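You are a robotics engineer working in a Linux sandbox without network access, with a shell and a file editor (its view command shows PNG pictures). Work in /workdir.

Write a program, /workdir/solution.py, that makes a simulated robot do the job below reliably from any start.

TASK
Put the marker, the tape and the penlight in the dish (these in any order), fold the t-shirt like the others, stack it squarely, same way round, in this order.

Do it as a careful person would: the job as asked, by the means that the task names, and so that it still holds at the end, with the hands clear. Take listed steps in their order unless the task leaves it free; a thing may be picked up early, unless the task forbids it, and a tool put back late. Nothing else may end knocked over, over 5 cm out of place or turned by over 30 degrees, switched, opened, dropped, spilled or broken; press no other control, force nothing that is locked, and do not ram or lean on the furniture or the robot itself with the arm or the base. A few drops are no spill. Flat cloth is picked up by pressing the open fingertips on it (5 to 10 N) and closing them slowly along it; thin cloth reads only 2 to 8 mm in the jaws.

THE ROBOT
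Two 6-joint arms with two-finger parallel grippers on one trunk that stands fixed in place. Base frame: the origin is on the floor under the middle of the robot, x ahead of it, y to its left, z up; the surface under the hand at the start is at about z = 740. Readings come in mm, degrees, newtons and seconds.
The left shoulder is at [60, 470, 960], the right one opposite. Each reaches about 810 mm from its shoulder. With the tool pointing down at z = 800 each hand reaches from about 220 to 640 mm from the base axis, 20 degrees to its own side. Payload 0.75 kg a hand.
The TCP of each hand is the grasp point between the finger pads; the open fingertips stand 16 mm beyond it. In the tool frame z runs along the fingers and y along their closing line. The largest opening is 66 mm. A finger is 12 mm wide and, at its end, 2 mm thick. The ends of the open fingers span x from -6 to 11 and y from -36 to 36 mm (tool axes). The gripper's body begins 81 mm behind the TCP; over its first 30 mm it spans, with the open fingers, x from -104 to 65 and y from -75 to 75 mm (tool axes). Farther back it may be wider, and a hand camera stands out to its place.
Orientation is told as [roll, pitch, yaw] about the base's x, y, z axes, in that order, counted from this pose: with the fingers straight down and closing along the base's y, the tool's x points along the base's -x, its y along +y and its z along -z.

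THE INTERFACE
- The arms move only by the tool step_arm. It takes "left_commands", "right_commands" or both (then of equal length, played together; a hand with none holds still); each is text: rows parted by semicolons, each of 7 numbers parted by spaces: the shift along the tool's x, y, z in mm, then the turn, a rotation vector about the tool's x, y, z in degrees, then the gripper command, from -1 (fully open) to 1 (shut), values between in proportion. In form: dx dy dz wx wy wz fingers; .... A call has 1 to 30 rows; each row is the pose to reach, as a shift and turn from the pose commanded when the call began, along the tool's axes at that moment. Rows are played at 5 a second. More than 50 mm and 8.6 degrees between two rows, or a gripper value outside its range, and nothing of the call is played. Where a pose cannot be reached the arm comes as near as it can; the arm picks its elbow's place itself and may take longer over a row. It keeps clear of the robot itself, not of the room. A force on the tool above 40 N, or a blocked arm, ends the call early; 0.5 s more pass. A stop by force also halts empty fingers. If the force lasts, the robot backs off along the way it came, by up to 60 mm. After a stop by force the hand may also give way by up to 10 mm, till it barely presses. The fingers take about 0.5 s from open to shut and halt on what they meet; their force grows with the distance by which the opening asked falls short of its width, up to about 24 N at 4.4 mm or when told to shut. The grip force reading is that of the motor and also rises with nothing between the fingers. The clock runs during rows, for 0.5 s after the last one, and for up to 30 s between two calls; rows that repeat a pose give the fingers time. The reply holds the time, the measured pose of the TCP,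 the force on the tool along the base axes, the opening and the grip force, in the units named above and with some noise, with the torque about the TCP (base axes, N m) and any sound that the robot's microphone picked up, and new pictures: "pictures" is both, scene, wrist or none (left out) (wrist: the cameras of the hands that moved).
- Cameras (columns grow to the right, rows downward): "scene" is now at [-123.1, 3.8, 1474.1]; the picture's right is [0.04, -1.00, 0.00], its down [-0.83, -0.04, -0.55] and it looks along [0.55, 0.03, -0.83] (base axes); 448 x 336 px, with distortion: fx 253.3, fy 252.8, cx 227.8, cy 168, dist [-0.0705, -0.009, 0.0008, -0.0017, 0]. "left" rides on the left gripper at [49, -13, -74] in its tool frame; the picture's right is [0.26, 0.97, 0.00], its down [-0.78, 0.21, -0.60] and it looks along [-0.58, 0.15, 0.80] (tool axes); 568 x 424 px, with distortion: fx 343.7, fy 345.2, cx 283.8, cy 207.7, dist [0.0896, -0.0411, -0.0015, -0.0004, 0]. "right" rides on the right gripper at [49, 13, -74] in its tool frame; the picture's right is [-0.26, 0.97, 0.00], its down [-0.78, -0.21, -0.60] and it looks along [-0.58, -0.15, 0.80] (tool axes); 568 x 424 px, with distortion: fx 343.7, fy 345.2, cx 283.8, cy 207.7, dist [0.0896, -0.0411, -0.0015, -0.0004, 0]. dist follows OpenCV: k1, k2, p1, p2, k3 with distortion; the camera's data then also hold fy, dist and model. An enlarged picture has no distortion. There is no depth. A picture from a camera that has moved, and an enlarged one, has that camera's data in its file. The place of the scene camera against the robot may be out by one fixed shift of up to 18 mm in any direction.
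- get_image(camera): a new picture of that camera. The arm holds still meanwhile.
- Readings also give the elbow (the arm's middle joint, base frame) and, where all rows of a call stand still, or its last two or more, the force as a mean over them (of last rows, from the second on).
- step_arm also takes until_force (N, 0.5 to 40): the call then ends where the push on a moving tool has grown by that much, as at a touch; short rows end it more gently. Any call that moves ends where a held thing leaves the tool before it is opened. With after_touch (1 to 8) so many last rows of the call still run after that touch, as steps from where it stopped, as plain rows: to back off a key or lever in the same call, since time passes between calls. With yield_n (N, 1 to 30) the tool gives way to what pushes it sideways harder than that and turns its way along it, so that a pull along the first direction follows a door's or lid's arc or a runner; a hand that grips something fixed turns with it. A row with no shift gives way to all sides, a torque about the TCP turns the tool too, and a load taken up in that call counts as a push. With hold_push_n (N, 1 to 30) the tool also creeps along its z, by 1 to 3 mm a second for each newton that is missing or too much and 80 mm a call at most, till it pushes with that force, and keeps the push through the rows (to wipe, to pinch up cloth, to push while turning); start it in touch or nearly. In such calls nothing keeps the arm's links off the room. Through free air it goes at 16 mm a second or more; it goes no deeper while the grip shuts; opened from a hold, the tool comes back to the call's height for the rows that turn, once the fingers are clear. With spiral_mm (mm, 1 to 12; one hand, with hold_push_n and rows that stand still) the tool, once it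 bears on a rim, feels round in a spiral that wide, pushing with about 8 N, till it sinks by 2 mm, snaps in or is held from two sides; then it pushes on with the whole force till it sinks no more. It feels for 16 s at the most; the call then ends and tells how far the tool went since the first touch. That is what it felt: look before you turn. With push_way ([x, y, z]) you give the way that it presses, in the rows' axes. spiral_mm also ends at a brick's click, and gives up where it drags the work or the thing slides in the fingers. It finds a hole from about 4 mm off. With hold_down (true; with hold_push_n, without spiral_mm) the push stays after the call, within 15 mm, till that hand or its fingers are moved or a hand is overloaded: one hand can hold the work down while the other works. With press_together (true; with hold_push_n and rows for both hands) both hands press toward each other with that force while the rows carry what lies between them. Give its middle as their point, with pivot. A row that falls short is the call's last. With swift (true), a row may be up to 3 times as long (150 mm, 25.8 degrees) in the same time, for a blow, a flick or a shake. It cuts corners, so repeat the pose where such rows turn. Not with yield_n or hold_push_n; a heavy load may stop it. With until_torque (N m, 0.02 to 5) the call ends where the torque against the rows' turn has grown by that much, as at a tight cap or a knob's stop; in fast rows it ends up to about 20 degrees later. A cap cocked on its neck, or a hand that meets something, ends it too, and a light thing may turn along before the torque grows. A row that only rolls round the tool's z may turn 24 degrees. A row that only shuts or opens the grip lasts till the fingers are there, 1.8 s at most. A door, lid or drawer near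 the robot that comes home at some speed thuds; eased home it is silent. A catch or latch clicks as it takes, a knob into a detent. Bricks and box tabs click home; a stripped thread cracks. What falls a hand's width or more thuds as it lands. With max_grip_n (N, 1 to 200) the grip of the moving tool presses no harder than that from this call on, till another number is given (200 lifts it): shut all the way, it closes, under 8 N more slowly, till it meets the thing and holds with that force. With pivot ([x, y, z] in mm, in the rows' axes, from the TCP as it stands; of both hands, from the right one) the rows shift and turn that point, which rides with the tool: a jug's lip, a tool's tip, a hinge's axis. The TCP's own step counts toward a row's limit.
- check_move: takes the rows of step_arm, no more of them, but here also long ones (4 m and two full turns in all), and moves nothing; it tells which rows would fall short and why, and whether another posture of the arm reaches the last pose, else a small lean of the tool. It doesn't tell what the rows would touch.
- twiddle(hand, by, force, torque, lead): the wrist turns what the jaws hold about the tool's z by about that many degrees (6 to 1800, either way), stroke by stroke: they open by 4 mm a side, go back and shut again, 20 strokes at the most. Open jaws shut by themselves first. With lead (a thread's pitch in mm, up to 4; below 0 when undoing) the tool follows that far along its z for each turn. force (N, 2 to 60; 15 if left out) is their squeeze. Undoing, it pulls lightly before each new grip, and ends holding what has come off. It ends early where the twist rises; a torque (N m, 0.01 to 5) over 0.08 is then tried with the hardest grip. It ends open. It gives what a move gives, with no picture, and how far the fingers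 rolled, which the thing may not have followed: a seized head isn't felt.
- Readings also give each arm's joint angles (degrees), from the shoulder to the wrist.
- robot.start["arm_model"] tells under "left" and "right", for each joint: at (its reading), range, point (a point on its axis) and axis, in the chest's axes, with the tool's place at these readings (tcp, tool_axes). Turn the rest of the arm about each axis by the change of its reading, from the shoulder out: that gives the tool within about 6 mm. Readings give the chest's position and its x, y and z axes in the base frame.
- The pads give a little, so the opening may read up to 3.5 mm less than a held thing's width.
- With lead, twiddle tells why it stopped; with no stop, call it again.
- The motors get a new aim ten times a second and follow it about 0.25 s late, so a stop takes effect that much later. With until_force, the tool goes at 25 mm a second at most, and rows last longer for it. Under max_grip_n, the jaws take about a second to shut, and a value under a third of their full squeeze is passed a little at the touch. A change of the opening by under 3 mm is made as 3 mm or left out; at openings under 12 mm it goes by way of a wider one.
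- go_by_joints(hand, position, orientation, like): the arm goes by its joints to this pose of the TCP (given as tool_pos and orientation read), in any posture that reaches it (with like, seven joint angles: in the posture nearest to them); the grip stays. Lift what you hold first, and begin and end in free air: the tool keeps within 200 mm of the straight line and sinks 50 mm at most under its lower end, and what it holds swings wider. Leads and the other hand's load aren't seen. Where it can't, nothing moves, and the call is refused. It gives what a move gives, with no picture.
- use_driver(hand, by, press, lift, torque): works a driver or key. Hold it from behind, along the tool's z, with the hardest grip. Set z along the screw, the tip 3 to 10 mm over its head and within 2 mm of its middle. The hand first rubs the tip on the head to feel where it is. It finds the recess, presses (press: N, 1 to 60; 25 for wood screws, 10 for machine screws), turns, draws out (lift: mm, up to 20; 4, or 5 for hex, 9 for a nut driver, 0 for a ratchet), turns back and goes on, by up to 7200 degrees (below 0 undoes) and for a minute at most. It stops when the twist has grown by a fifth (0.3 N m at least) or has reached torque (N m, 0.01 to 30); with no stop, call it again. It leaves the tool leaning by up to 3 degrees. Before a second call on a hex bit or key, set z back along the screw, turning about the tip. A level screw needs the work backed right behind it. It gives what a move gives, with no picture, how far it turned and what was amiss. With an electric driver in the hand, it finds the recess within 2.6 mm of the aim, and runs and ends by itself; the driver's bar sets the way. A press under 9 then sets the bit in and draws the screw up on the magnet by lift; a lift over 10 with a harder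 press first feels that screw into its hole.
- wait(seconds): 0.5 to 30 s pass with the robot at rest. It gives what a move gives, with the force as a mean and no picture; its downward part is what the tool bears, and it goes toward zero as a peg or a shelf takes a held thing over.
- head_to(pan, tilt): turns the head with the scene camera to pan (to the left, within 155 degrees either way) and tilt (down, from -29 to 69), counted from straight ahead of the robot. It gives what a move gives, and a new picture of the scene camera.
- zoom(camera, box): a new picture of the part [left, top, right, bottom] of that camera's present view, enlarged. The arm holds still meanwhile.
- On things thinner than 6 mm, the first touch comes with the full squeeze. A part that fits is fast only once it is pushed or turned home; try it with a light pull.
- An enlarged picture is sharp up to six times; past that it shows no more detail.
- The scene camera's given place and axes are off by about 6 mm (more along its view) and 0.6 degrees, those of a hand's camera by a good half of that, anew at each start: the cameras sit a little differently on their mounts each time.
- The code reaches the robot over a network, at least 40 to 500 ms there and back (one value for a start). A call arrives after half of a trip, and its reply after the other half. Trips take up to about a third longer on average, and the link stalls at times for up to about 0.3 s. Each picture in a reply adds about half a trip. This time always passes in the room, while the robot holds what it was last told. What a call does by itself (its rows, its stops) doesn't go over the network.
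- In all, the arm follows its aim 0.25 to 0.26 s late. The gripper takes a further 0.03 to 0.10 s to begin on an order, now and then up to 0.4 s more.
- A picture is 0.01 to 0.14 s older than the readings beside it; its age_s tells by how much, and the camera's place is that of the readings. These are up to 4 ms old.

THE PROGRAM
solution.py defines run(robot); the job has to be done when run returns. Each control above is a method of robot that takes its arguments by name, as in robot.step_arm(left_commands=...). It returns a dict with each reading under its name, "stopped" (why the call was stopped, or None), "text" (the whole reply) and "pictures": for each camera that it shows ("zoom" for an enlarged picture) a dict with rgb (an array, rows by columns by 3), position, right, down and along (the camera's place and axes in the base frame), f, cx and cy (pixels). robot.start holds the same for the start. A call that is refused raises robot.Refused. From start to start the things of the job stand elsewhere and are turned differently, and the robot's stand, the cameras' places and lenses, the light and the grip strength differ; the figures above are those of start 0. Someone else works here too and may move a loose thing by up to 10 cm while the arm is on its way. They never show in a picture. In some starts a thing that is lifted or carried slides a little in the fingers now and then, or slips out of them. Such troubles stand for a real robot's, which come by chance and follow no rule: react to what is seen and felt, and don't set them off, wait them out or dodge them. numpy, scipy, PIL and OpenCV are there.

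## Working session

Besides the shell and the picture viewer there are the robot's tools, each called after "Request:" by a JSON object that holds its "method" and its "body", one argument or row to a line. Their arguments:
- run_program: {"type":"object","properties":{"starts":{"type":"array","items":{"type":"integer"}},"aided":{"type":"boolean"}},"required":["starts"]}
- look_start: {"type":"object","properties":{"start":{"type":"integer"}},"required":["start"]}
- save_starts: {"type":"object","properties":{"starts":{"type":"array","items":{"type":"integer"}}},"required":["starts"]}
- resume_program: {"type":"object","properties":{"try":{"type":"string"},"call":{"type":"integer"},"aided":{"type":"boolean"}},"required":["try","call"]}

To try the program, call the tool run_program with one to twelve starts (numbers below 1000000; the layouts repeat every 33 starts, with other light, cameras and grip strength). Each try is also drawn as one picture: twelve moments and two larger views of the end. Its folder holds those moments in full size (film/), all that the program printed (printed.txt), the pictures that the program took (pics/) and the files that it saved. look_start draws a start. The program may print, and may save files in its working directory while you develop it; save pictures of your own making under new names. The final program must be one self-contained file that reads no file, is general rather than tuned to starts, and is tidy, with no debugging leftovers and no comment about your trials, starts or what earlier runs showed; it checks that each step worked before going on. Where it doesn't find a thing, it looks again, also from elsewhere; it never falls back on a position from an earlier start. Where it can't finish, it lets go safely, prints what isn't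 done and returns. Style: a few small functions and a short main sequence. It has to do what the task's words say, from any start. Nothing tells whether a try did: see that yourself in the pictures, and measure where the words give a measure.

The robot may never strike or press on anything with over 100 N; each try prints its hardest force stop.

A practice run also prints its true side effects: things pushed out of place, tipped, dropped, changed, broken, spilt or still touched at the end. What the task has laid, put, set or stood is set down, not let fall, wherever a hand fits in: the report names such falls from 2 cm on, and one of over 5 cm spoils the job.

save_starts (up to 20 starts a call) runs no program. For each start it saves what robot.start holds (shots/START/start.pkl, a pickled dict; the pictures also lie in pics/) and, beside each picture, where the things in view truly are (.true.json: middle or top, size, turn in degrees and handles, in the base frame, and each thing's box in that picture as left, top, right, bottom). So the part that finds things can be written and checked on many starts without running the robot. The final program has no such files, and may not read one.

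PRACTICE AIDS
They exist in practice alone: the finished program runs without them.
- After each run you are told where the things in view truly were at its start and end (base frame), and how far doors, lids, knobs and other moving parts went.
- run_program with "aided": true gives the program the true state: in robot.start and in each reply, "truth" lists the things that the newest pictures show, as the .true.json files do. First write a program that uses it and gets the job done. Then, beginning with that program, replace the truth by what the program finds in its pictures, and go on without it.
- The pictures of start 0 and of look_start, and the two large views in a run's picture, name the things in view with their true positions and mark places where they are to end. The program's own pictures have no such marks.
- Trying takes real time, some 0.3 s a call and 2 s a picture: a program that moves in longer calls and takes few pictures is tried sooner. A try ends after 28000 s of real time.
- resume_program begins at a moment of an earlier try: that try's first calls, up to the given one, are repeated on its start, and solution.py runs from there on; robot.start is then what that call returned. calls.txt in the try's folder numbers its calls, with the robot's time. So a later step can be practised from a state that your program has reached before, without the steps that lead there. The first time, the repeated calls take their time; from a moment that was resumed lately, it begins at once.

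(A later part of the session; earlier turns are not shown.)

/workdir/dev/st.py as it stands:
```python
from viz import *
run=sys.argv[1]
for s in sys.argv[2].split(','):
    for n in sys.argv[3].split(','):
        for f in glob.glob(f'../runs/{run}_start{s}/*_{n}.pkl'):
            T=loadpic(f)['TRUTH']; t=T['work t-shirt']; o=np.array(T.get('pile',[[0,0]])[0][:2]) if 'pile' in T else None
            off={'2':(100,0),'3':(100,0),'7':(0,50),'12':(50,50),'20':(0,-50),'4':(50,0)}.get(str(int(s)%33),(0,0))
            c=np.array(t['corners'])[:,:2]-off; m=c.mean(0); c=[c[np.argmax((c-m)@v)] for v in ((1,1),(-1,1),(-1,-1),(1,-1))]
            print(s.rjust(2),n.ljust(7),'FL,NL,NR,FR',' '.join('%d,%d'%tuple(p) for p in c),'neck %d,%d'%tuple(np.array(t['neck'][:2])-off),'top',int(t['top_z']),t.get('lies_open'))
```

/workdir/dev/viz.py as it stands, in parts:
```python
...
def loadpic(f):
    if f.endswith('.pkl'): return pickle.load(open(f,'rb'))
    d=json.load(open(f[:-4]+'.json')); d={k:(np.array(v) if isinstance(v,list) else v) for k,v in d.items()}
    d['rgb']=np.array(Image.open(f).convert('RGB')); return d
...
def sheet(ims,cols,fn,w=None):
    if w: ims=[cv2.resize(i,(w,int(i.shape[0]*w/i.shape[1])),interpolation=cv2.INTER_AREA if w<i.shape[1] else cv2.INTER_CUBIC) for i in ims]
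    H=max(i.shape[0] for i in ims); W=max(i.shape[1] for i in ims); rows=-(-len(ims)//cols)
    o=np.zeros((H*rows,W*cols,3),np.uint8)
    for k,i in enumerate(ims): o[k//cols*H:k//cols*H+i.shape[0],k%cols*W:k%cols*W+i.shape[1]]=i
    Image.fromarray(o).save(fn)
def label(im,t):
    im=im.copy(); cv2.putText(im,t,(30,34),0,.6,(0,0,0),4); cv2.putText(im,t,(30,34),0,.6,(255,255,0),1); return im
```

```bash
cd /workdir/dev; for s in 16 14 23; do echo == $s; cut -c1-175 ../runs/020_start$s/log.txt | sed "s/array//g; s/'centre'://; s/'yaw'://; s/  */ /g" | grep -v "STOP.*force on the tool changed"; done
```

```text
== 16
[ 19] calib [-5.9 5.9 -0.1 0.2 -0.1 -0.1] [[-0.0, -0.0], [1.0, 1.0], [0.0, -0.0], [-0.0, -0.0], [1.0, -0.0], [-1.0, 0.0], [0.0, 1.0], [-1.0, -0.0]]
[ 29] pile top 777.5807666973615
[ 32] pile [ 560. -538.] -0.4 [351. 278. 778.]
[ 57] dish [308. 435.] 172 444.14986346533453 [305.0, 435.0, 755.0]
[ 60] STOP 44.0 None 24 ['left hand out of reach, approached as far as the arm can: row 11 (row 11: joint 6 at its end (1 is at the shoulder); short by 7.0 mm and 7.0 degrees
[ 62] STOP 44.8 None 13 ['left hand out of reach, approached as far as the arm can: row 1 (row 1: joint 6 at its end (1 is at the shoulder); short by 7.0 mm and 7.0 degrees)'
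[ 63] STOP 45.7 None 14 ['left hand out of reach, approached as far as the arm can: row 1 (row 1: joint 6 at its end (1 is at the shoulder); short by 7.0 mm and 7.0 degrees)'
[ 64] STOP 46.6 None 13 ['left hand out of reach, approached as far as the arm can: row 1 (row 1: joint 6 at its end (1 is at the shoulder); short by 6.0 mm and 7.0 degrees)'
[ 64] STOP 47.5 None 14 ['left hand out of reach, approached as far as the arm can: row 1 (row 1: joint 6 at its end (1 is at the shoulder); short by 6.0 mm and 6.0 degrees)'
[ 65] STOP 48.4 None 13 ['left hand out of reach, approached as far as the arm can: row 1 (row 1: joint 6 at its end (1 is at the shoulder); short by 6.0 mm and 6.0 degrees)'
[ 67] STOP 49.2 None 14 ['left hand out of reach, approached as far as the arm can: row 1 (row 1: joint 6 at its end (1 is at the shoulder); short by 6.0 mm and 6.0 degrees)'
[ 68] STOP 50.1 None 13 ['left hand out of reach, approached as far as the arm can: row 1 (row 1: joint 6 at its end (1 is at the shoulder); short by 6.0 mm and 6.0 degrees)'
[ 69] pick left penlight [467. 417.] 82 (([467., 417.]), 82, 19) { [468.0, 417.0, 749.0], -98.0}
[ 73] jaws [-0.1 -2.5 -0.1]
[ 75] down [ 2.6 -0.4] [12.4 0.7 17.1]
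[ 81] STOP 57.5 None 12 ['left hand out of reach, approached as far as the arm can: row 1 (row 1: joint 6 at its end (1 is at the shoulder); short by 2.0 mm and 4.0 degrees)'
[ 82] STOP 58.4 None 13 ['left hand out of reach, approached as far as the arm can: row 1 (row 1: joint 6 at its end (1 is at the shoulder); short by 4.0 mm and 7.0 degrees)'
[ 83] STOP 59.2 None 12 ['left hand out of reach, approached as far as the arm can: row 1 (row 1: joint 6 at its end (1 is at the shoulder); short by 4.0 mm and 7.0 degrees)'
[ 84] STOP 60.1 None 11 ['left hand out of reach, approached as far as the arm can: row 1 (row 1: joint 6 at its end (1 is at the shoulder); short by 5.0 mm and 7.0 degrees)'
[ 86] STOP 61.5 None 13 ['left hand out of reach, approached as far as the arm can: row 1 (row 1: joint 6 at its end (1 is at the shoulder); short by 3.0 mm and 7.0 degrees)'
[ 87] STOP 62.4 None 12 ['left hand out of reach, approached as far as the arm can: row 1 (row 1: joint 6 at its end (1 is at the shoulder); short by 3.0 mm and 7.0 degrees)'
[ 88] STOP 63.2 None 11 ['left hand out of reach, approached as far as the arm can: row 1 (row 1: joint 6 at its end (1 is at the shoulder); short by 3.0 mm and 7.0 degrees)'
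[ 89] STOP 64.1 None 10 ['left hand out of reach, approached as far as the arm can: row 1 (row 1: joint 6 at its end (1 is at the shoulder); short by 3.0 mm and 7.0 degrees)'
[ 90] pick left penlight [467. 416.] 81 (([467., 416.]), 82, 19) { [468.0, 416.0, 749.0], -99.0}
[ 93] jaws [-0.6 -3.2 -0.3]
[ 95] down [ 3.1 -0.5] [ 8.9 -0.6 18.5]
[ 100] STOP 72.0 None 9 ['left hand out of reach, approached as far as the arm can: row 1 (row 1: joint 6 at its end (1 is at the shoulder); short by 4.0 mm and 8.0 degrees)']
[ 101] STOP 72.9 None 13 ['left hand out of reach, approached as far as the arm can: row 1 (row 1: joint 6 at its end (1 is at the shoulder); short by 3.0 mm and 7.0 degrees)'
[ 102] STOP 73.8 None 12 ['left hand out of reach, approached as far as the arm can: row 1 (row 1: joint 6 at its end (1 is at the shoulder); short by 4.0 mm and 7.0 degrees)'
[ 102] STOP 74.6 None 11 ['left hand out of reach, approached as far as the arm can: row 1 (row 1: joint 6 at its end (1 is at the shoulder); short by 3.0 mm and 7.0 degrees)'
[ 103] STOP 75.5 None 10 ['left hand out of reach, approached as far as the arm can: row 1 (row 1: joint 6 at its end (1 is at the shoulder); short by 3.0 mm and 7.0 degrees)'
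[ 104] STOP 76.4 None 9 ['left hand out of reach, approached as far as the arm can: row 1 (row 1: joint 6 at its end (1 is at the shoulder); short by 3.0 mm and 7.0 degrees)']
[ 106] STOP 77.3 None 13 ['left hand out of reach, approached as far as the arm can: row 1 (row 1: joint 6 at its end (1 is at the shoulder); short by 4.0 mm and 6.0 degrees)'
[ 107] STOP 78.1 None 12 ['left hand out of reach, approached as far as the arm can: row 1 (row 1: joint 6 at its end (1 is at the shoulder); short by 4.0 mm and 6.0 degrees)'
[ 108] pick left penlight [474. 415.] 82 (([474., 415.]), 80, 19) { [475.0, 415.0, 749.0], -100.0}
[ 111] jaws [-0.4 -1.7 -0.2]
[ 114] down [ 3. -0.5] [ 9.5 -0.6 19.8]
[ 116] STOP 84.5 None 3 ['left hand out of reach, approached as far as the arm can: row 3 (row 3: joint 6 at its end (1 is at the shoulder); short by 13.0 mm and 1.0 degrees)'
[ 120] STOP 86.2 None 13 ['left hand out of reach, approached as far as the arm can: row 1 (row 1: joint 6 at its end (1 is at the shoulder); short by 4.0 mm and 7.0 degrees)'
[ 121] STOP 87.1 None 12 ['left hand out of reach, approached as far as the arm can: row 1 (row 1: joint 6 at its end (1 is at the shoulder); short by 4.0 mm and 7.0 degrees)'
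[ 122] STOP 87.9 None 11 ['left hand out of reach, approached as far as the arm can: row 1 (row 1: joint 6 at its end (1 is at the shoulder); short by 4.0 mm and 7.0 degrees)'
[ 123] STOP 88.8 None 10 ['left hand out of reach, approached as far as the arm can: row 1 (row 1: joint 6 at its end (1 is at the shoulder); short by 5.0 mm and 7.0 degrees)'
[ 124] STOP 89.7 None 13 ['left hand out of reach, approached as far as the arm can: row 1 (row 1: joint 6 at its end (1 is at the shoulder); short by 4.0 mm and 7.0 degrees)'
[ 125] STOP 90.5 None 12 ['left hand out of reach, approached as far as the arm can: row 1 (row 1: joint 6 at its end (1 is at the shoulder); short by 4.0 mm and 7.0 degrees)'
[ 126] STOP 91.4 None 11 ['left hand out of reach, approached as far as the arm can: row 1 (row 1: joint 6 at its end (1 is at the shoulder); short by 5.0 mm and 7.0 degrees)'
[ 127] STOP 92.3 None 10 ['left hand out of reach, approached as far as the arm can: row 1 (row 1: joint 6 at its end (1 is at the shoulder); short by 5.0 mm and 7.0 degrees)'
[ 128] pick left penlight [482. 414.] 78 (([482., 414.]), 79, 19) { [483.0, 414.0, 749.0], -102.0}
[ 132] jaws [-1. -3.3 -0.6]
[ 133] down [ 2.7 -0.6] [13.1 -1.8 21.1]
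[ 135] STOP 97.8 None 3 ['left hand out of reach, approached as far as the arm can: row 3 (row 3: joint 6 at its end (1 is at the shoulder); short by 24.0 mm and 1.0 degrees)'
[ 139] STOP 99.4 None 12 ['left hand out of reach, approached as far as the arm can: row 1 (row 1: joint 6 at its end (1 is at the shoulder); short by 5.0 mm and 7.0 degrees)'
[ 140] STOP 100.3 None 11 ['left hand out of reach, approached as far as the arm can: row 1 (row 1: joint 6 at its end (1 is at the shoulder); short by 5.0 mm and 7.0 degrees)
[ 141] STOP 101.2 None 10 ['left hand out of reach, approached as far as the arm can: row 1 (row 1: joint 6 at its end (1 is at the shoulder); short by 5.0 mm and 7.0 degrees)
[ 142] STOP 102.0 None 12 ['left hand out of reach, approached as far as the arm can: row 1 (row 1: joint 6 at its end (1 is at the shoulder); short by 5.0 mm and 7.0 degrees)
[ 143] STOP 102.9 None 11 ['left hand out of reach, approached as far as the arm can: row 1 (row 1: joint 6 at its end (1 is at the shoulder); short by 5.0 mm and 7.0 degrees)
[ 144] STOP 103.8 None 10 ['left hand out of reach, approached as far as the arm can: row 1 (row 1: joint 6 at its end (1 is at the shoulder); short by 6.0 mm and 7.0 degrees)
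[ 145] STOP 104.7 None 12 ['left hand out of reach, approached as far as the arm can: row 1 (row 1: joint 6 at its end (1 is at the shoulder); short by 5.0 mm and 7.0 degrees)
[ 146] STOP 105.6 None 11 ['left hand out of reach, approached as far as the arm can: row 1 (row 1: joint 6 at its end (1 is at the shoulder); short by 5.0 mm and 7.0 degrees)
[ 147] pick left penlight [490. 413.] 76 (([490., 413.]), 77, 19) { [491.0, 413.0, 749.0], -103.0}
[ 150] jaws [-1.1 -2.7 -0.7]
[ 152] down [ 2.8 -0.7] [13.3 -1.5 22.6]
[ 154] STOP 110.8 None 3 ['left hand out of reach, approached as far as the arm can: row 3 (row 3: joint 6 at its end (1 is at the shoulder); short by 23.0 mm and 1.0 degrees)
[ 157] STOP 112.4 None 12 ['left hand out of reach, approached as far as the arm can: row 1 (row 1: joint 6 at its end (1 is at the shoulder); short by 5.0 mm and 7.0 degrees)
[ 159] STOP 113.3 None 11 ['left hand out of reach, approached as far as the arm can: row 1 (row 1: joint 6 at its end (1 is at the shoulder); short by 6.0 mm and 7.0 degrees)
[ 159] STOP 114.2 None 10 ['left hand out of reach, approached as far as the arm can: row 1 (row 1: joint 6 at its end (1 is at the shoulder); short by 6.0 mm and 7.0 degrees)
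[ 161] STOP 115.1 None 12 ['left hand out of reach, approached as far as the arm can: row 1 (row 1: joint 6 at its end (1 is at the shoulder); short by 5.0 mm and 7.0 degrees)
[ 162] STOP 116.0 None 11 ['left hand out of reach, approached as far as the arm can: row 1 (row 1: joint 6 at its end (1 is at the shoulder); short by 6.0 mm and 7.0 degrees)
[ 163] STOP 116.9 None 10 ['left hand out of reach, approached as far as the arm can: row 1 (row 1: joint 6 at its end (1 is at the shoulder); short by 5.0 mm and 7.0 degrees)
[ 164] STOP 117.7 None 12 ['left hand out of reach, approached as far as the arm can: row 1 (row 1: joint 6 at its end (1 is at the shoulder); short by 6.0 mm and 6.0 degrees)
[ 165] STOP 118.6 None 11 ['left hand out of reach, approached as far as the arm can: row 1 (row 1: joint 6 at its end (1 is at the shoulder); short by 6.0 mm and 6.0 degrees)
[ 166] pick left penlight [500. 412.] 75 (([500., 411.]), 75, 19) { [501.0, 411.0, 749.0], -105.0}
[ 170] jaws [-1.3 -2.6 -0.9]
[ 171] down [ 1.8 -0.5] [16.4 -2.2 23.8]
[ 173] STOP 123.8 None 3 ['left hand out of reach, approached as far as the arm can: row 3 (row 3: joint 6 at its end (1 is at the shoulder); short by 23.0 mm and 1.0 degrees)
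[ 176] STOP 125.5 None 12 ['left hand out of reach, approached as far as the arm can: row 1 (row 1: joint 6 at its end (1 is at the shoulder); short by 6.0 mm and 7.0 degrees)
[ 177] STOP 126.4 None 11 ['left hand out of reach, approached as far as the arm can: row 1 (row 1: joint 6 at its end (1 is at the shoulder); short by 5.0 mm and 7.0 degrees)
[ 178] STOP 127.2 None 10 ['left hand out of reach, approached as far as the arm can: row 1 (row 1: joint 6 at its end (1 is at the shoulder); short by 6.0 mm and 7.0 degrees)
[ 179] STOP 128.1 None 12 ['left hand out of reach, approached as far as the arm can: row 1 (row 1: joint 6 at its end (1 is at the shoulder); short by 6.0 mm and 7.0 degrees)
[ 180] STOP 129.0 None 11 ['left hand out of reach, approached as far as the arm can: row 1 (row 1: joint 6 at its end (1 is at the shoulder); short by 7.0 mm and 7.0 degrees)
[ 181] STOP 129.9 None 10 ['left hand out of reach, approached as far as the arm can: row 1 (row 1: joint 6 at its end (1 is at the shoulder); short by 7.0 mm and 7.0 degrees)
[ 182] STOP 130.7 None 12 ['left hand out of reach, approached as far as the arm can: row 1 (row 1: joint 6 at its end (1 is at the shoulder); short by 6.0 mm and 6.0 degrees)
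[ 183] STOP 131.6 None 11 ['left hand out of reach, approached as far as the arm can: row 1 (row 1: joint 6 at its end (1 is at the shoulder); short by 6.0 mm and 6.0 degrees)
[ 184] pick left penlight [512. 410.] 73 (([512., 410.]), 73, 19) { [512.0, 410.0, 749.0], -107.0}
[ 187] jaws [-1.3 -2.2 -0.9]
[ 188] down [ 1.6 -0.5] [17.9 -1.8 25. ]
[ 190] STOP 136.8 None 3 ['left hand out of reach, approached as far as the arm can: row 3 (row 3: joint 6 at its end (1 is at the shoulder); short by 34.0 mm and 1.0 degrees)
[ 192] FAILED the penlight could not be put in the dish
== 14
[ 21] calib [ -3.4 7. -18.4 0.1 -0.1 -0.3] [[-1.0, -1.0], [3.0, 1.0], [0.0, -1.0], [-1.0, 0.0], [1.0, -0.0], [-3.0, -0.0], [5.0, 3.0], [-2.0, 0.0]]
[ 32] pile top 775.4730882789773
[ 36] pile [ 565. -540.] -0.6 [355. 278. 775.]
[ 65] dish [309. 429.] 3 442.05370967706193 [309.0, 433.0, 755.0]
[ 69] pick left penlight [494. 454.] 139 (([494., 454.]), 138, 19) { [496.0, 457.0, 749.0], -42.0}
[ 73] jaws [ 2.6 3. -0. ]
[ 75] down [2.2 2.5] [-1.3 -0.5 -1. ]
[ 81] lifted True 29.2
[ 92] set [274. 466.] 3 [ 2.6 -0.5 -1.5] 29.2
[ 102] pick right tape [ 435. -303.] 120 (([ 434., -303.]), 120, 26) { [434.0, -304.0, 753.0], -60.0}
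[ 106] jaws [2.4 1.4 0. ]
[ 107] down [-0.1 -0. ] [-0.2 0.1 0.2]
[ 111] lifted True 51.8
[ 142] set [419. 0.] 108 [-0.1 -1. -3.1] 51.4
[ 193] pick left tape [425. -5.] 111 (([422., -4.]), 111, 26) { [418.0, -3.0, 756.0], 109.0}
[ 201] jaws [4. 1.5 0. ]
[ 214] down [-8.5 -3.3] [-5.8 -6.1 11.1]
[ 232] pick left tape [411. -18.] 107 (([409., -18.]), 105, 26) { [394.0, -16.0, 769.0], 110.0}
[ 239] jaws [4.3 1.3 0.1]
[ 249] down [0. 0.] [-1.2 -1.2 2.6]
[ 287] likeness 5763 0.66
[ 302] lifted False 27.8
[ 329] pick left tape [417. -22.] 109 (([413., -22.]), 107, 52) { [409.0, -22.0, 768.0], 107.0}
[ 334] jaws [4.2 1.5 0. ]
[ 341] down [-6.4 -2. ] [ 1.9 -4.1 12.3]
[ 356] pick left tape [416. -22.] 109 (([423., -23.]), 107, 26) { [409.0, -22.0, 768.0], 107.0}
[ 360] jaws [4. 1.4 0. ]
[ 367] down [0. 0.] [ 0.8 -0.4 6.2]
[ 452] likeness 7122 0.45
[ 472] lifted False 29.2
[ 491] STOP 155.3 None 2 ['left hand out of reach, approached as far as the arm can: row 2 (row 2: joint 2 at its end (1 is at the shoulder); short by 12.0 mm and 0.0 degrees)
[ 505] pick left tape [437. -26.] 108 (([434., -25.]), 108, 26) { [420.0, -23.0, 768.0], 107.0}
[ 510] jaws [4.3 1.4 0.1]
[ 519] down [0. 0.] [ 0.9 -2. 3.6]
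[ 565] likeness 6201 0.2
[ 585] lifted False 29.6
[ 608] pick left tape [443. -26.] 106 (([437., -26.]), 109, 26) { [424.0, -24.0, 768.0], 109.0}
[ 611] jaws [4.1 1.2 0.1]
[ 618] down [0. 0.] [ 0.4 -2.1 3.4]
[ 665] likeness 7254 0.19
[ 683] lifted False 29.2
[ 707] FAILED the tape could not be put in the dish
== 23
[ 19] calib [-10.6 -12.1 -10.3 0.1 -0.2 0.4] [[-2.0, -1.0], [-1.0, 1.0], [-1.0, -1.0], [1.0, -1.0], [-0.0, 0.0], [1.0, -0.0], [6.0, 5.0], [0.0, -0.0]]
[ 29] pile top 774.7718455796623
[ 33] pile [ 560. -585.] -0.1 [351. 275. 775.]
[ 56] dish [294. 383.] 2 395.34773470277804 [290.0, 388.0, 755.0]
[ 60] pick left penlight [431. 271.] 119 (([431., 272.]), 119, 19) { [433.0, 276.0, 749.0], -62.0}
[ 63] jaws [0.4 0.2 0. ]
[ 64] down [1.3 0.7] [-0.9 0.2 1. ]
[ 68] lifted True 29.0
[ 79] set [261. 420.] 2 [ 1. -1.4 -1.7] 29.0
[ 89] pick right tape [ 429. -360.] 73 (([ 429., -359.]), 75, 26) { [429.0, -359.0, 753.0], -105.0}
[ 92] jaws [ 1. -0.3 0. ]
[ 94] down [-1.5 0.4] [ 1. -1.4 0.6]
[ 98] lifted True 52.5
[ 119] set [411. -4.] 108 [ 1.7 -0.1 1.2] 51.5
[ 169] pick left tape [415. -8.] 111 (([412., -8.]), 112, 26) { [413.0, -6.0, 756.0], -69.0}
[ 173] jaws [0.7 0.3 0. ]
[ 179] down [-3.3 -1.3] [ 1. -1. 7.5]
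[ 190] likeness 8470 0.97
[ 190] lifted True 51.5
[ 202] set [349. 391.] 2 [-2. -8.2 5.3] 51.2
[ 211] pick right marker [ 296. -336.] 157 (([ 297., -336.]), 156, 20) { [297.0, -334.0, 751.0], -24.0}
[ 217] jaws [-0.4 -0.9 0. ]
[ 218] down [-0.8 -1.9] [0.7 1.3 0.5]
[ 222] lifted True 15.5
[ 231] STOP 105.2 stopped in row 8 (right hand): the held thing left the tool; the commanded pose is now the measured one 18 [] {'right': (([411., -4., 787.]), ([ -
[ 240] pick right marker [ 332. -240.] 21 (([ 329., -239.]), 21, 20) { [329.0, -237.0, 756.0], 20.0}
[ 243] jaws [ 0.2 -0.5 -0. ]
[ 254] down [ 0.3 -0.8] [-1. 0.6 0.5]
[ 295] likeness 2651 0.35
[ 310] lifted False 16.8
[ 343] pick right marker [ 337. -243.] 26 (([ 334., -242.]), 26, 20) { [332.0, -238.0, 757.0], 26.0}
[ 350] jaws [ 0.3 -0.7 -0. ]
[ 362] down [-0.1 0.3] [-0.6 0.5 1. ]
[ 406] likeness 3266 0.55
[ 423] lifted False 15.8
[ 455] pick right marker [ 336. -238.] 25 (([ 333., -237.]), 24, 20) { [332.0, -234.0, 755.0], 25.0}
[ 458] jaws [ 0.2 -0.5 -0. ]
[ 465] down [ 0.4 -0.8] [1. 0.3 0.2]
[ 498] likeness 3311 0.42
[ 513] lifted False 15.5
[ 537] pick right marker [ 339. -240.] 27 (([ 336., -239.]), 27, 20) { [334.0, -235.0, 758.0], 25.0}
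[ 541] jaws [ 0.3 -0.7 -0. ]
[ 546] down [-0.2 0.3] [-0.8 0.5 -0.1]
[ 581] likeness 3504 -0.09
[ 599] lifted False 14.2
[ 626] pick right marker [ 343. -245.] 36 (([ 340., -243.]), 35, 20) { [339.0, -241.0, 757.0], 34.0}
[ 630] jaws [ 0.6 -0.8 -0. ]
[ 637] down [-0.1 0.1] [-0.8 0.7 -0.1]
[ 678] likeness 3575 0.08
[ 695] lifted False 16.8
[ 723] pick right marker [ 346. -246.] 43 (([ 343., -244.]), 43, 20) { [341.0, -240.0, 757.0], 43.0}
[ 727] jaws [ 0.5 -0.5 -0. ]
[ 734] down [-1. 1.1] [0.6 1.5 0.2]
[ 763] likeness 4757 0.38
[ 779] lifted False 17.5
[ 842] FAILED the marker could not be put in the dish
```

```bash
cd /workdir/dev; python3 - <<'E'
from viz import *
ims=[]
for s,pat in ((14,range(7,15)),(23,range(14,22))):
    fs=sorted(glob.glob(f'../runs/020_start{s}/*.pkl'))
    for k in pat:
        p=loadpic(fs[k]); ims.append(label(cv2.resize(p['rgb'],(440,330),interpolation=cv2.INTER_AREA),f"{s} {fs[k].split('/')[-1][:-4]}"))
sheet(ims,4,'out/b.png')
E
```

```text
(no output)
```

View /workdir/dev/out/b.png

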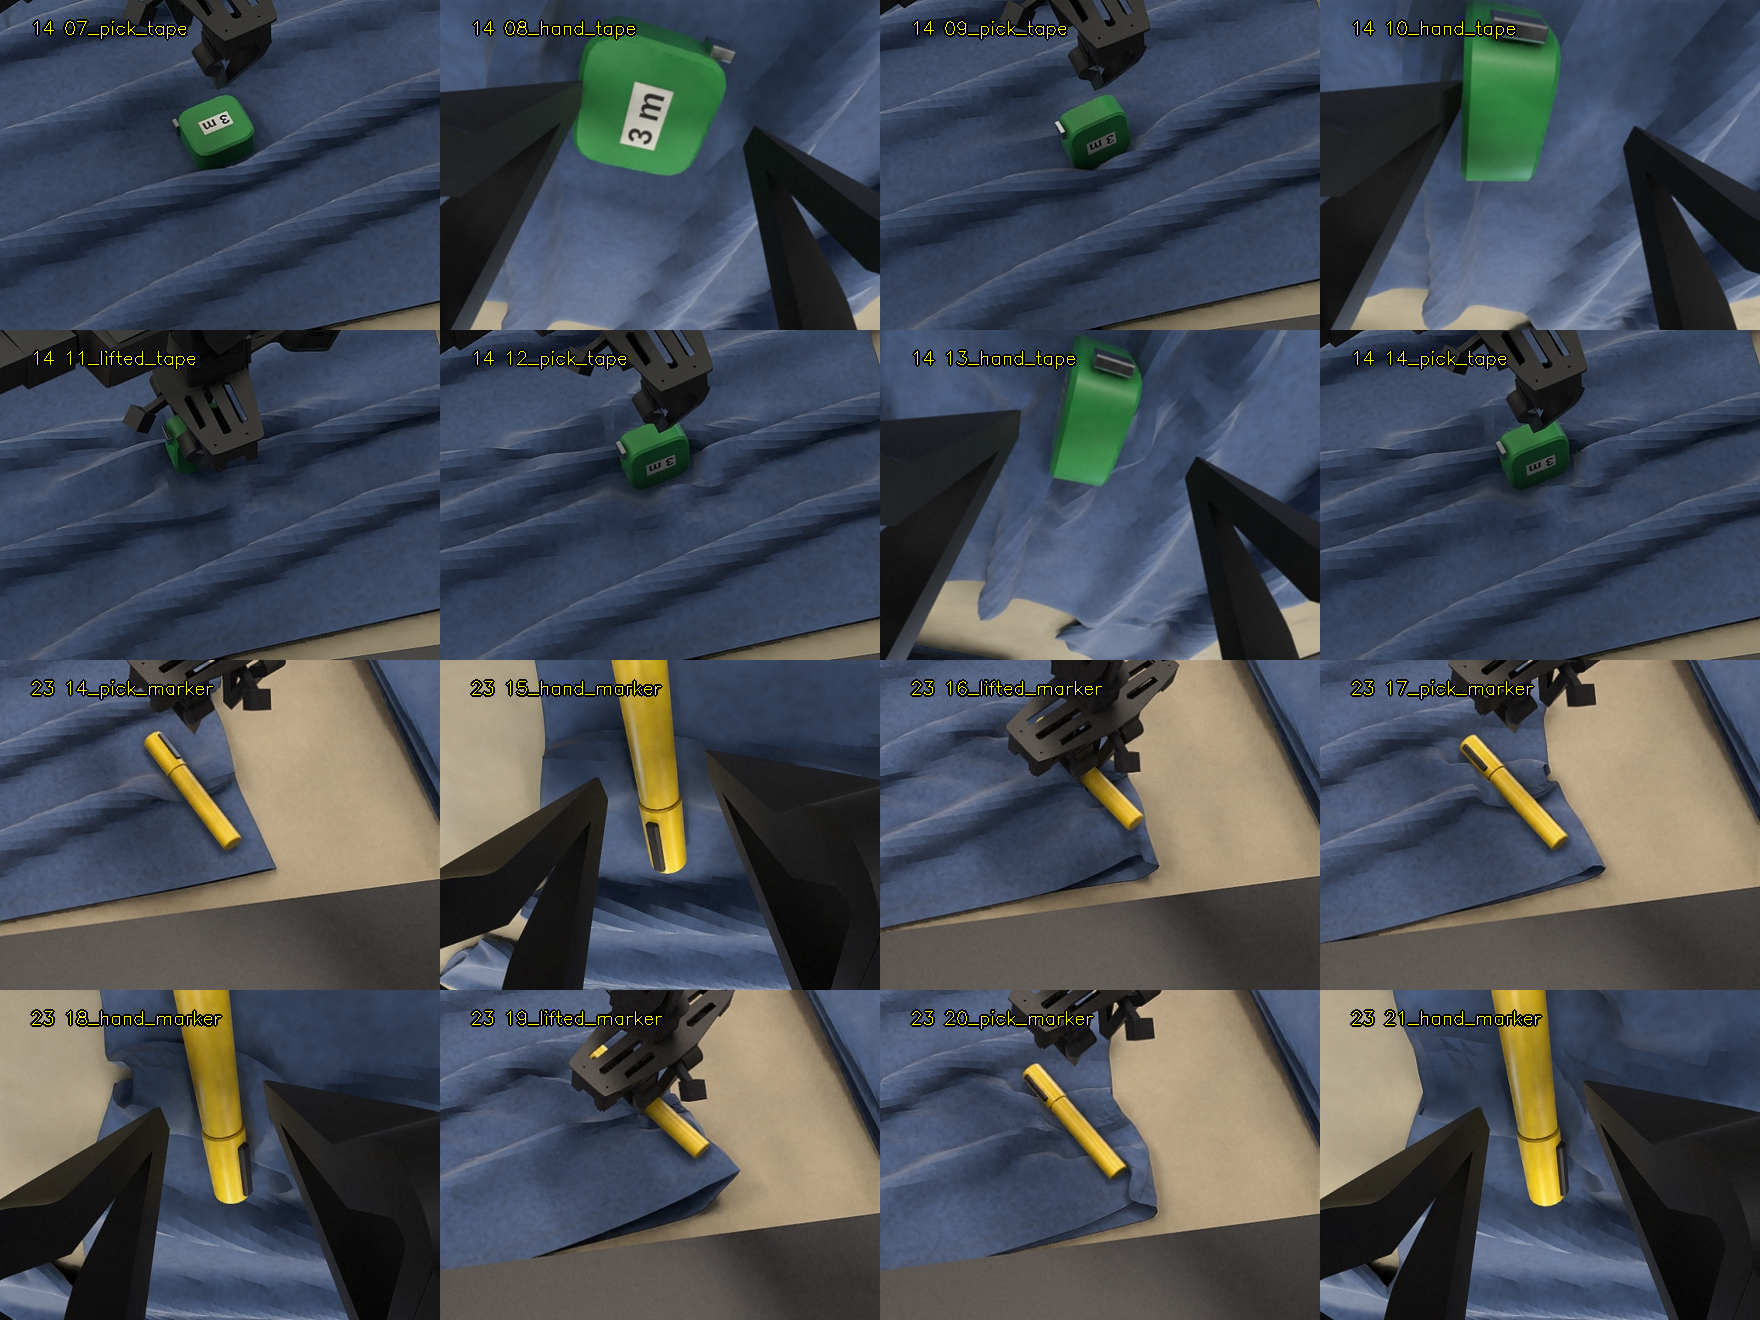

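```bash
cd /workdir/dev; for s in 15 17 21 13 18 19 3 22 20; do echo == $s; grep -E " side | ppinch| held| fold | pull |STOP" ../runs/020_start$s/log.txt | grep -v "as was asked" | cut -c8-130 | sed 's/  */ /g; s/neck.*//; s/insets//' | tr '\n' ';'; echo; done; python3 row.py 020 15,17,21,13,18,19,3,22,20 flap,dragged,end0,end1,end2 10 192; sed -i "s/off={'2'.*/off=OFF.get(int(s)%33,(0,0))/; s/^from viz import \*/from row import */" st.py; python3 st.py 020 15,17,21,13,18,19,3,22,20 end0,end1,end2
```

```text
== 15
 fold 509 turned 0.9 ; fold 279 turned -1.9 ; fold 264 turned -1.8 ; side -1  [32, 13, -3, 1, 13] far 5 near 11; side 1  [-19, -17, -17, -16, -23] far -10 near 1; pull 321 12 -22 17; pull 62 28 -19 23; ppinch 2 [1.8, -1.1, 3.3] -1 [1.2, -3.8, 9.3] 7.0; held 5.2; ppinch 3 [0.0, -0.4, 3.3] -3 [7.9, -5.5, 9.3] 5.2; held 4.9; side -1  [3, -3, -10, -14, -10] far -9 near 12; side 1  [-15, -13, -15, -12, -11] far -14 near -6;
== 17
 fold 500 turned 1.2 ; fold 278 turned -0.2 ; fold 259 turned -0.1 ; side -1  [55, 28, 9, 9, 10] far 13 near -6; side 1  [-15, -15, -17, -15, -18] far -11 near 5; pull 330 10 -18 14; pull 62 58 -15 51; ppinch 4 [0.8, -0.6, 4.2] 0 [-1.2, -1.3, 10.3] 8.4; held 6.9; ppinch 5 [1.5, -0.8, 3.0] -2 [2.8, -2.2, 10.6] 3.6; held 3.4; side -1  [6, 0, 1, -3, -4] far 0 near -3; side 1  [-9, -8, -7, -6, -5] far -10 near -1;
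== 21
 fold 493 turned 1.1 ; fold 270 turned 0.7 ; fold 261 turned 0.8 ; side -1  [44, 8, -5, 2, 10] far 15 near 9; side 1  [-7, -12, -17, -17, -20] far -11 near 12; pull 317 11 -20 16; pull 62 39 -6 32; ppinch 3 [0.4, -0.4, 4.9] 2 [3.7, -8.4, 5.6] 3.8; held 3.8; ppinch 4 [2.5, -1.4, 2.8] -8 [10.1, -9.3, 4.5] 0.0; side -1  [39, 3, -11, -19, -11] far 4 near 14; side 1  [2, -1, -4, 0, -1] far -20 near 13; pull 62 34 -1 27; ppinch 4 [2.3, -1.7, 4.8] -8 [10.3, -9.6, 5.0] 0.0; side -1  [28, -2, -6, -28, -17] far 0 near 22; side 1  [4, 5, 2, 4, 7] far -26 near 20; pull 62 22 5 15;
== 13
 fold 509 turned 1.5 ; fold 270 turned -1.4 ; fold 260 turned -1.2 ; side -1  [46, 18, 9, 8, 11] far 13 near 8; side 1  [-24, -17, -16, -14, -9] far -4 near -7; pull 62 43 -22 36; ppinch 4 [1.4, -0.8, 3.1] 0 [3.5, -2.4, 10.3] 4.2; held 3.9; side -1  [11, 4, -2, 3, 15] far -5 near 9; side 1  [-12, -9, -10, -8, -4] far -10 near -7;
== 18
STOP 112.4 stopped in row 3 (left hand): the force on the tool passed its limit at 40 N (the readings are from after the st; fold 528 turned 2.1 ; fold 293 turned 1.2 ; fold 273 turned 0.5 ; fold 266 turned 0.3 ; side -1  [86, 39, 23, 27, 56] far 65 near 11; side 1  [-34, -33, -28, -32, -34] far 2 near -1; pull 315 50 -33 43; pull 62 86 -34 79; ppinch 2 [0.4, -1.7, 4.3] -3 [2.3, -2.3, 10.0] 8.6; held 7.6; ppinch 4 [2.0, -0.7, 3.4] -10 [7.1, -4.9, 5.1] 0.0; side -1  [118, 39, 13, 0, 3] far 66 near 10; side 1  [-10, -4, -7, -14, -26] far -5 near 6; pull 62 82 -9 75; ppinch 6 [2.1, -1.1, 2.9] -9 [4.3, -3.1, 4.4] 0.0; side -1  [61, 33, 27, -4, 0] far 14 near 13; side 1  [-3, 2, -3, -13, -25] far -11 near 12; pull 62 65 -3 58;
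== 19
 fold 500 turned 1.6 ; fold 298 turned 0.2 ; fold 268 turned -0.4 ; fold 262 turned -0.5 ; side -1  [61, 25, 8, 8, 13] far 15 near 13; side 1  [-20, -22, -25, -28, -28] far -6 near 10; pull 320 13 -29 21; pull 62 69 -20 62; ppinch 4 [1.4, -1.2, 3.3] -4 [2.2, -6.4, 8.9] 7.9; held 5.2; ppinch 4 [-7.5, 3.8, 2.5] -5 [4.5, -3.6, 10.0] 4.2; held 3.9; side -1  [17, 6, 25, -9, -6] far 6 near 14; side 1  [-10, -12, -17, -21, -23] far -15 near 8; pull 62 17 -10 14; ppinch 3 [-10.9, 7.3, 3.4] -6 [5.9, -4.3, 8.3] 5.0; held 4.7;
== 3
 fold 489 turned 2.9 ; fold 285 turned 2.3 ; fold 258 turned 2.3 ; side -1  [47, 41, 12, 11, 37] far 21 near -20; side 1  [-7, -9, -12, -11, -12] far 5 near -9; pull 331 37 -12 30; pull 62 54 -7 47; ppinch 4 [1.4, -1.6, 5.9] 4 [1.5, -3.6, 7.5] 7.5; held 7.0;STOP 302.3 None 9 ['right hand out of reach, approached as far as the arm can: row 7 (row 7: the arm is stretched; short by; ppinch 7 [1.4, 0.2, 1.7] 3 [12.7, -8.2, 8.8] 2.3;STOP 310.3 None 7 ['right hand out of reach, approached as far as the arm can: row 5 (row 5: joint 2 at its end (1 is at th;STOP 311.1 None 4 ['right hand out of reach, approached as far as the arm can: row 1 (row 1: joint 2 at its end (1 is at th;STOP 312.3 None 3 ['right hand out of reach, approached as far as the arm can: row 1 (row 1: joint 2 at its end (1 is at th;STOP 313.2 None 4 ['right hand out of reach, approached as far as the arm can: row 1 (row 1: joint 2 at its end (1 is at th;STOP 314.0 None 3 ['right hand out of reach, approached as far as the arm can: row 1 (row 1: joint 2 at its end (1 is at th;STOP 314.9 None 3 ['right hand out of reach, approached as far as the arm can: row 1 (row 1: joint 2 at its end (1 is at th;STOP 315.8 None 2 ['right hand out of reach, approached as far as the arm can: row 1 (row 1: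 joint 2 at its end (1 is at th;STOP 316.6 None 3 ['right hand out of reach, approached as far as the arm can: row 1 (row 1: joint 2 at its end (1 is at th; held 1.8;STOP 317.4 None 4 ['right hand out of reach, approached as far as the arm can: row 1 (row 1: joint 2 at its end (1 is at th;STOP 318.3 None 5 ['right hand out of reach, approached as far as the arm can: row 1 (row 1: joint 2 at its end (1 is at th;STOP 319.1 None 5 ['right hand out of reach, approached as far as the arm can: row 1 (row 1: joint 2 at its end (1 is at th;STOP 320.1 None 4 ['right hand out of reach, approached as far as the arm can: row 1 (row 1: joint 2 at its end (1 is at th;STOP 320.9 None 4 ['right hand out of reach, approached as far as the arm can: row 1 (row 1: joint 2 at its end (1 is at th;STOP 321.7 None 3 ['right hand out of reach, approached as far as the arm can: row 1 (row 1: joint 2 at its end (1 is at th;STOP 322.6 None 4 ['right hand out of reach, approached as far as the arm can: row 1 (row 1: joint 2 at its end (1 is at th;STOP 323.4 None 3 ['right hand out of reach, approached as far as the arm can: row 1 (row 1: joint 2 at its end (1 is at th; side -1  [44, 30, 8, 7, 7] far 13 near -21; side 1  [-3, -6, -9, -8, -10] far 14 near -24; pull 62 43 -3 36;STOP 337.4 None 9 ['right hand out of reach, approached as far as the arm can: row 7 (row 7: the arm is stretched; short by;STOP 338.2 None 2 ['right hand out of reach, approached as far as the arm can: row 1 (row 1: the arm is stretched; short by; ppinch 3 [6.2, -3.7, 6.6] 4 [-1.8, -0.1, 10.4] 4.4;STOP 346.4 None 6 ['right hand out of reach, approached as far as the arm can: row 5 (row 5: joint 2 at its end (1 is at th;STOP 347.2 None 3 ['right hand out of reach, approached as far as the arm can: row 1 (row 1: joint 2 at its end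 (1 is at th;STOP 348.1 None 2 ['right hand out of reach, approached as far as the arm can: row 1 (row 1: joint 2 at its end (1 is at th;STOP 348.9 None 3 ['right hand out of reach, approached as far as the arm can: row 1 (row 1: joint 2 at its end (1 is at th;STOP 349.8 None 3 ['right hand out of reach, approached as far as the arm can: row 1 (row 1: joint 2 at its end (1 is at th;STOP 350.7 None 2 ['right hand out of reach, approached as far as the arm can: row 1 (row 1: joint 2 at its end (1 is at th;STOP 351.5 None 1 ['right hand out of reach, approached as far as the arm can: row 1 (row 1: joint 2 at its end (1 is at th; held 4.2;STOP 352.4 None 4 ['right hand out of reach, approached as far as the arm can: row 1 (row 1: joint 2 at its end (1 is at th;STOP 353.2 None 3 ['right hand out of reach, approached as far as the arm can: row 1 (row 1: joint 2 at its end (1 is at th;STOP 354.1 None 3 ['right hand out of reach, approached as far as the arm can: row 1 (row 1: joint 2 at its end (1 is at th;STOP 354.9 None 2 ['right hand out of reach, approached as far as the arm can: row 1 (row 1: joint 2 at its end (1 is at th;STOP 355.7 None 2 ['right hand out of reach, approached as far as the arm can: row 1 (row 1: joint 2 at its end (1 is at th;STOP 356.6 None 1 ['right hand out of reach, approached as far as the arm can: row 1 (row 1: joint 2 at its end (1 is at th; side -1  [24, 13, 7, 7, 6] far 16 near -22; side 1  [-5, -8, -11, -10, -11] far 8 near -26; pull 62 24 -5 17;
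== 22
STOP 99.6 stopped in row 1 (left hand): the held thing left the tool; the commanded pose is now the measured one 16 [] {'le;STOP 103.8 None 2 ['left hand out of reach, approached as far as the arm can: row 2 (row 2: the arm is stretched; short by ; fold 506 turned 0.0 ; fold 282 turned 1.6 ; fold 263 turned 1.7 ; side -1  [37, 15, 9, 12, 36] far 11 near -10; side 1  [-30, -27, -17, -20, -20] far -8 near 7; pull 335 36 -20 29; pull 62 36 -30 33; ppinch 2 [0.8, -1.4, 4.0] 0 [2.9, -5.9, 7.4] 9.4; held 7.6; ppinch 2 [2.6, -0.9, 4.1] -3 [10.6, -5.0, 4.1] 4.0; held 3.6; side -1  [-9, -7, -4, -5, 6] far -1 near -17; side 1  [-26, -15, -12, -7, -8] far -8 near -2;
== 20
STOP 165.5 stopped in row 4 (right hand): the force on the tool passed its limit at 40 N (the readings are from after the s; fold 499 turned 1.6 ; fold 275 turned 1.7 ; side -1  [39, 13, 0, 5, 16] far 15 near -23; side 1  [-4, -11, -22, -20, -21] far -1 near -7; pull 336 18 -21 19; pull 62 36 -4 29; ppinch 3 [0.6, -2.3, 4.3] -3 [3.3, -10.2, 7.3] 0.0; ppinch 5 [-8.9, 6.8, 1.9] 0 [11.2, -10.7, 8.9] 2.5; held 2.3; side -1  [11, 5, -2, 3, 16] far 14 near -17; side 1  [-5, -11, -20, -19, -19] far -3 near -11; pull 336 17 -19 18; ppinch 5 [-3.2, 5.5, 2.6] -8 [3.2, -10.0, 3.2] 0.0; side -1  [10, 10, 7, 16, 31] far 11 near -14; side 1  [-4, -20, -31, -36, -37] far -13 near 2; pull 336 33 -37 35;
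15 end0    FL,NL,NR,FR 548,-432 213,-426 227,-707 540,-676 neck 551,-586 top 826 0.28
15 end1    FL,NL,NR,FR 543,-432 206,-443 224,-736 556,-705 neck 557,-591 top 822 0.3
17 end0    FL,NL,NR,FR 547,-429 213,-432 211,-702 544,-633 neck 551,-582 top 827 0.27
17 end1    FL,NL,NR,FR 546,-440 207,-450 212,-730 550,-707 neck 555,-599 top 818 0.29
21 end0    FL,NL,NR,FR 555,-450 209,-435 225,-707 533,-640 neck 532,-574 top 830 0.27
21 end1    FL,NL,NR,FR 552,-454 210,-453 229,-733 548,-641 neck 538,-586 top 833 0.27
21 end2    FL,NL,NR,FR 558,-460 216,-460 236,-740 555,-647 neck 544,-593 top 834 0.27
13 end0    FL,NL,NR,FR 538,-420 205,-440 216,-701 547,-652 neck 544,-569 top 822 0.27
13 end1    FL,NL,NR,FR 542,-431 206,-445 217,-703 555,-705 neck 556,-585 top 821 0.29
18 end0    FL,NL,NR,FR 555,-416 210,-419 229,-657 470,-649 neck 556,-522 top 834 0.25
18 end1    FL,NL,NR,FR 554,-434 211,-426 234,-719 550,-572 neck 557,-542 top 836 0.25
18 end2    FL,NL,NR,FR 561,-441 217,-428 236,-721 555,-578 neck 561,-550 top 839 0.25
19 end0    FL,NL,NR,FR 559,-431 217,-427 232,-693 536,-627 neck 551,-560 top 834 0.26
19 end1    FL,NL,NR,FR 557,-439 215,-434 234,-728 557,-688 neck 555,-585 top 823 0.28
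19 end2    FL,NL,NR,FR 557,-450 214,-441 233,-726 565,-724 neck 571,-593 top 819 0.3
 3 end0    FL,NL,NR,FR 537,-422 210,-420 191,-680 519,-639 neck 528,-558 top 822 0.26
 3 end1    FL,NL,NR,FR 519,-409 187,-439 188,-719 514,-672 neck 527,-559 top 822 0.29
 3 end2    FL,NL,NR,FR 515,-405 184,-439 188,-719 518,-694 neck 528,-564 top 817 0.3
22 end0    FL,NL,NR,FR 539,-415 207,-434 205,-679 532,-674 neck 543,-579 top 825 0.28
22 end1    FL,NL,NR,FR 530,-418 202,-443 201,-717 546,-722 neck 554,-599 top 827 0.31
20 end0    FL,NL,NR,FR 539,-439 208,-426 188,-688 521,-672 neck 532,-596 top 828 0.27
20 end1    FL,NL,NR,FR 539,-437 205,-429 189,-684 529,-700 neck 539,-593 top 816 0.29
20 end2    FL,NL,NR,FR 557,-440 223,-406 190,-665 527,-701 neck 547,-595 top 815 0.29
```

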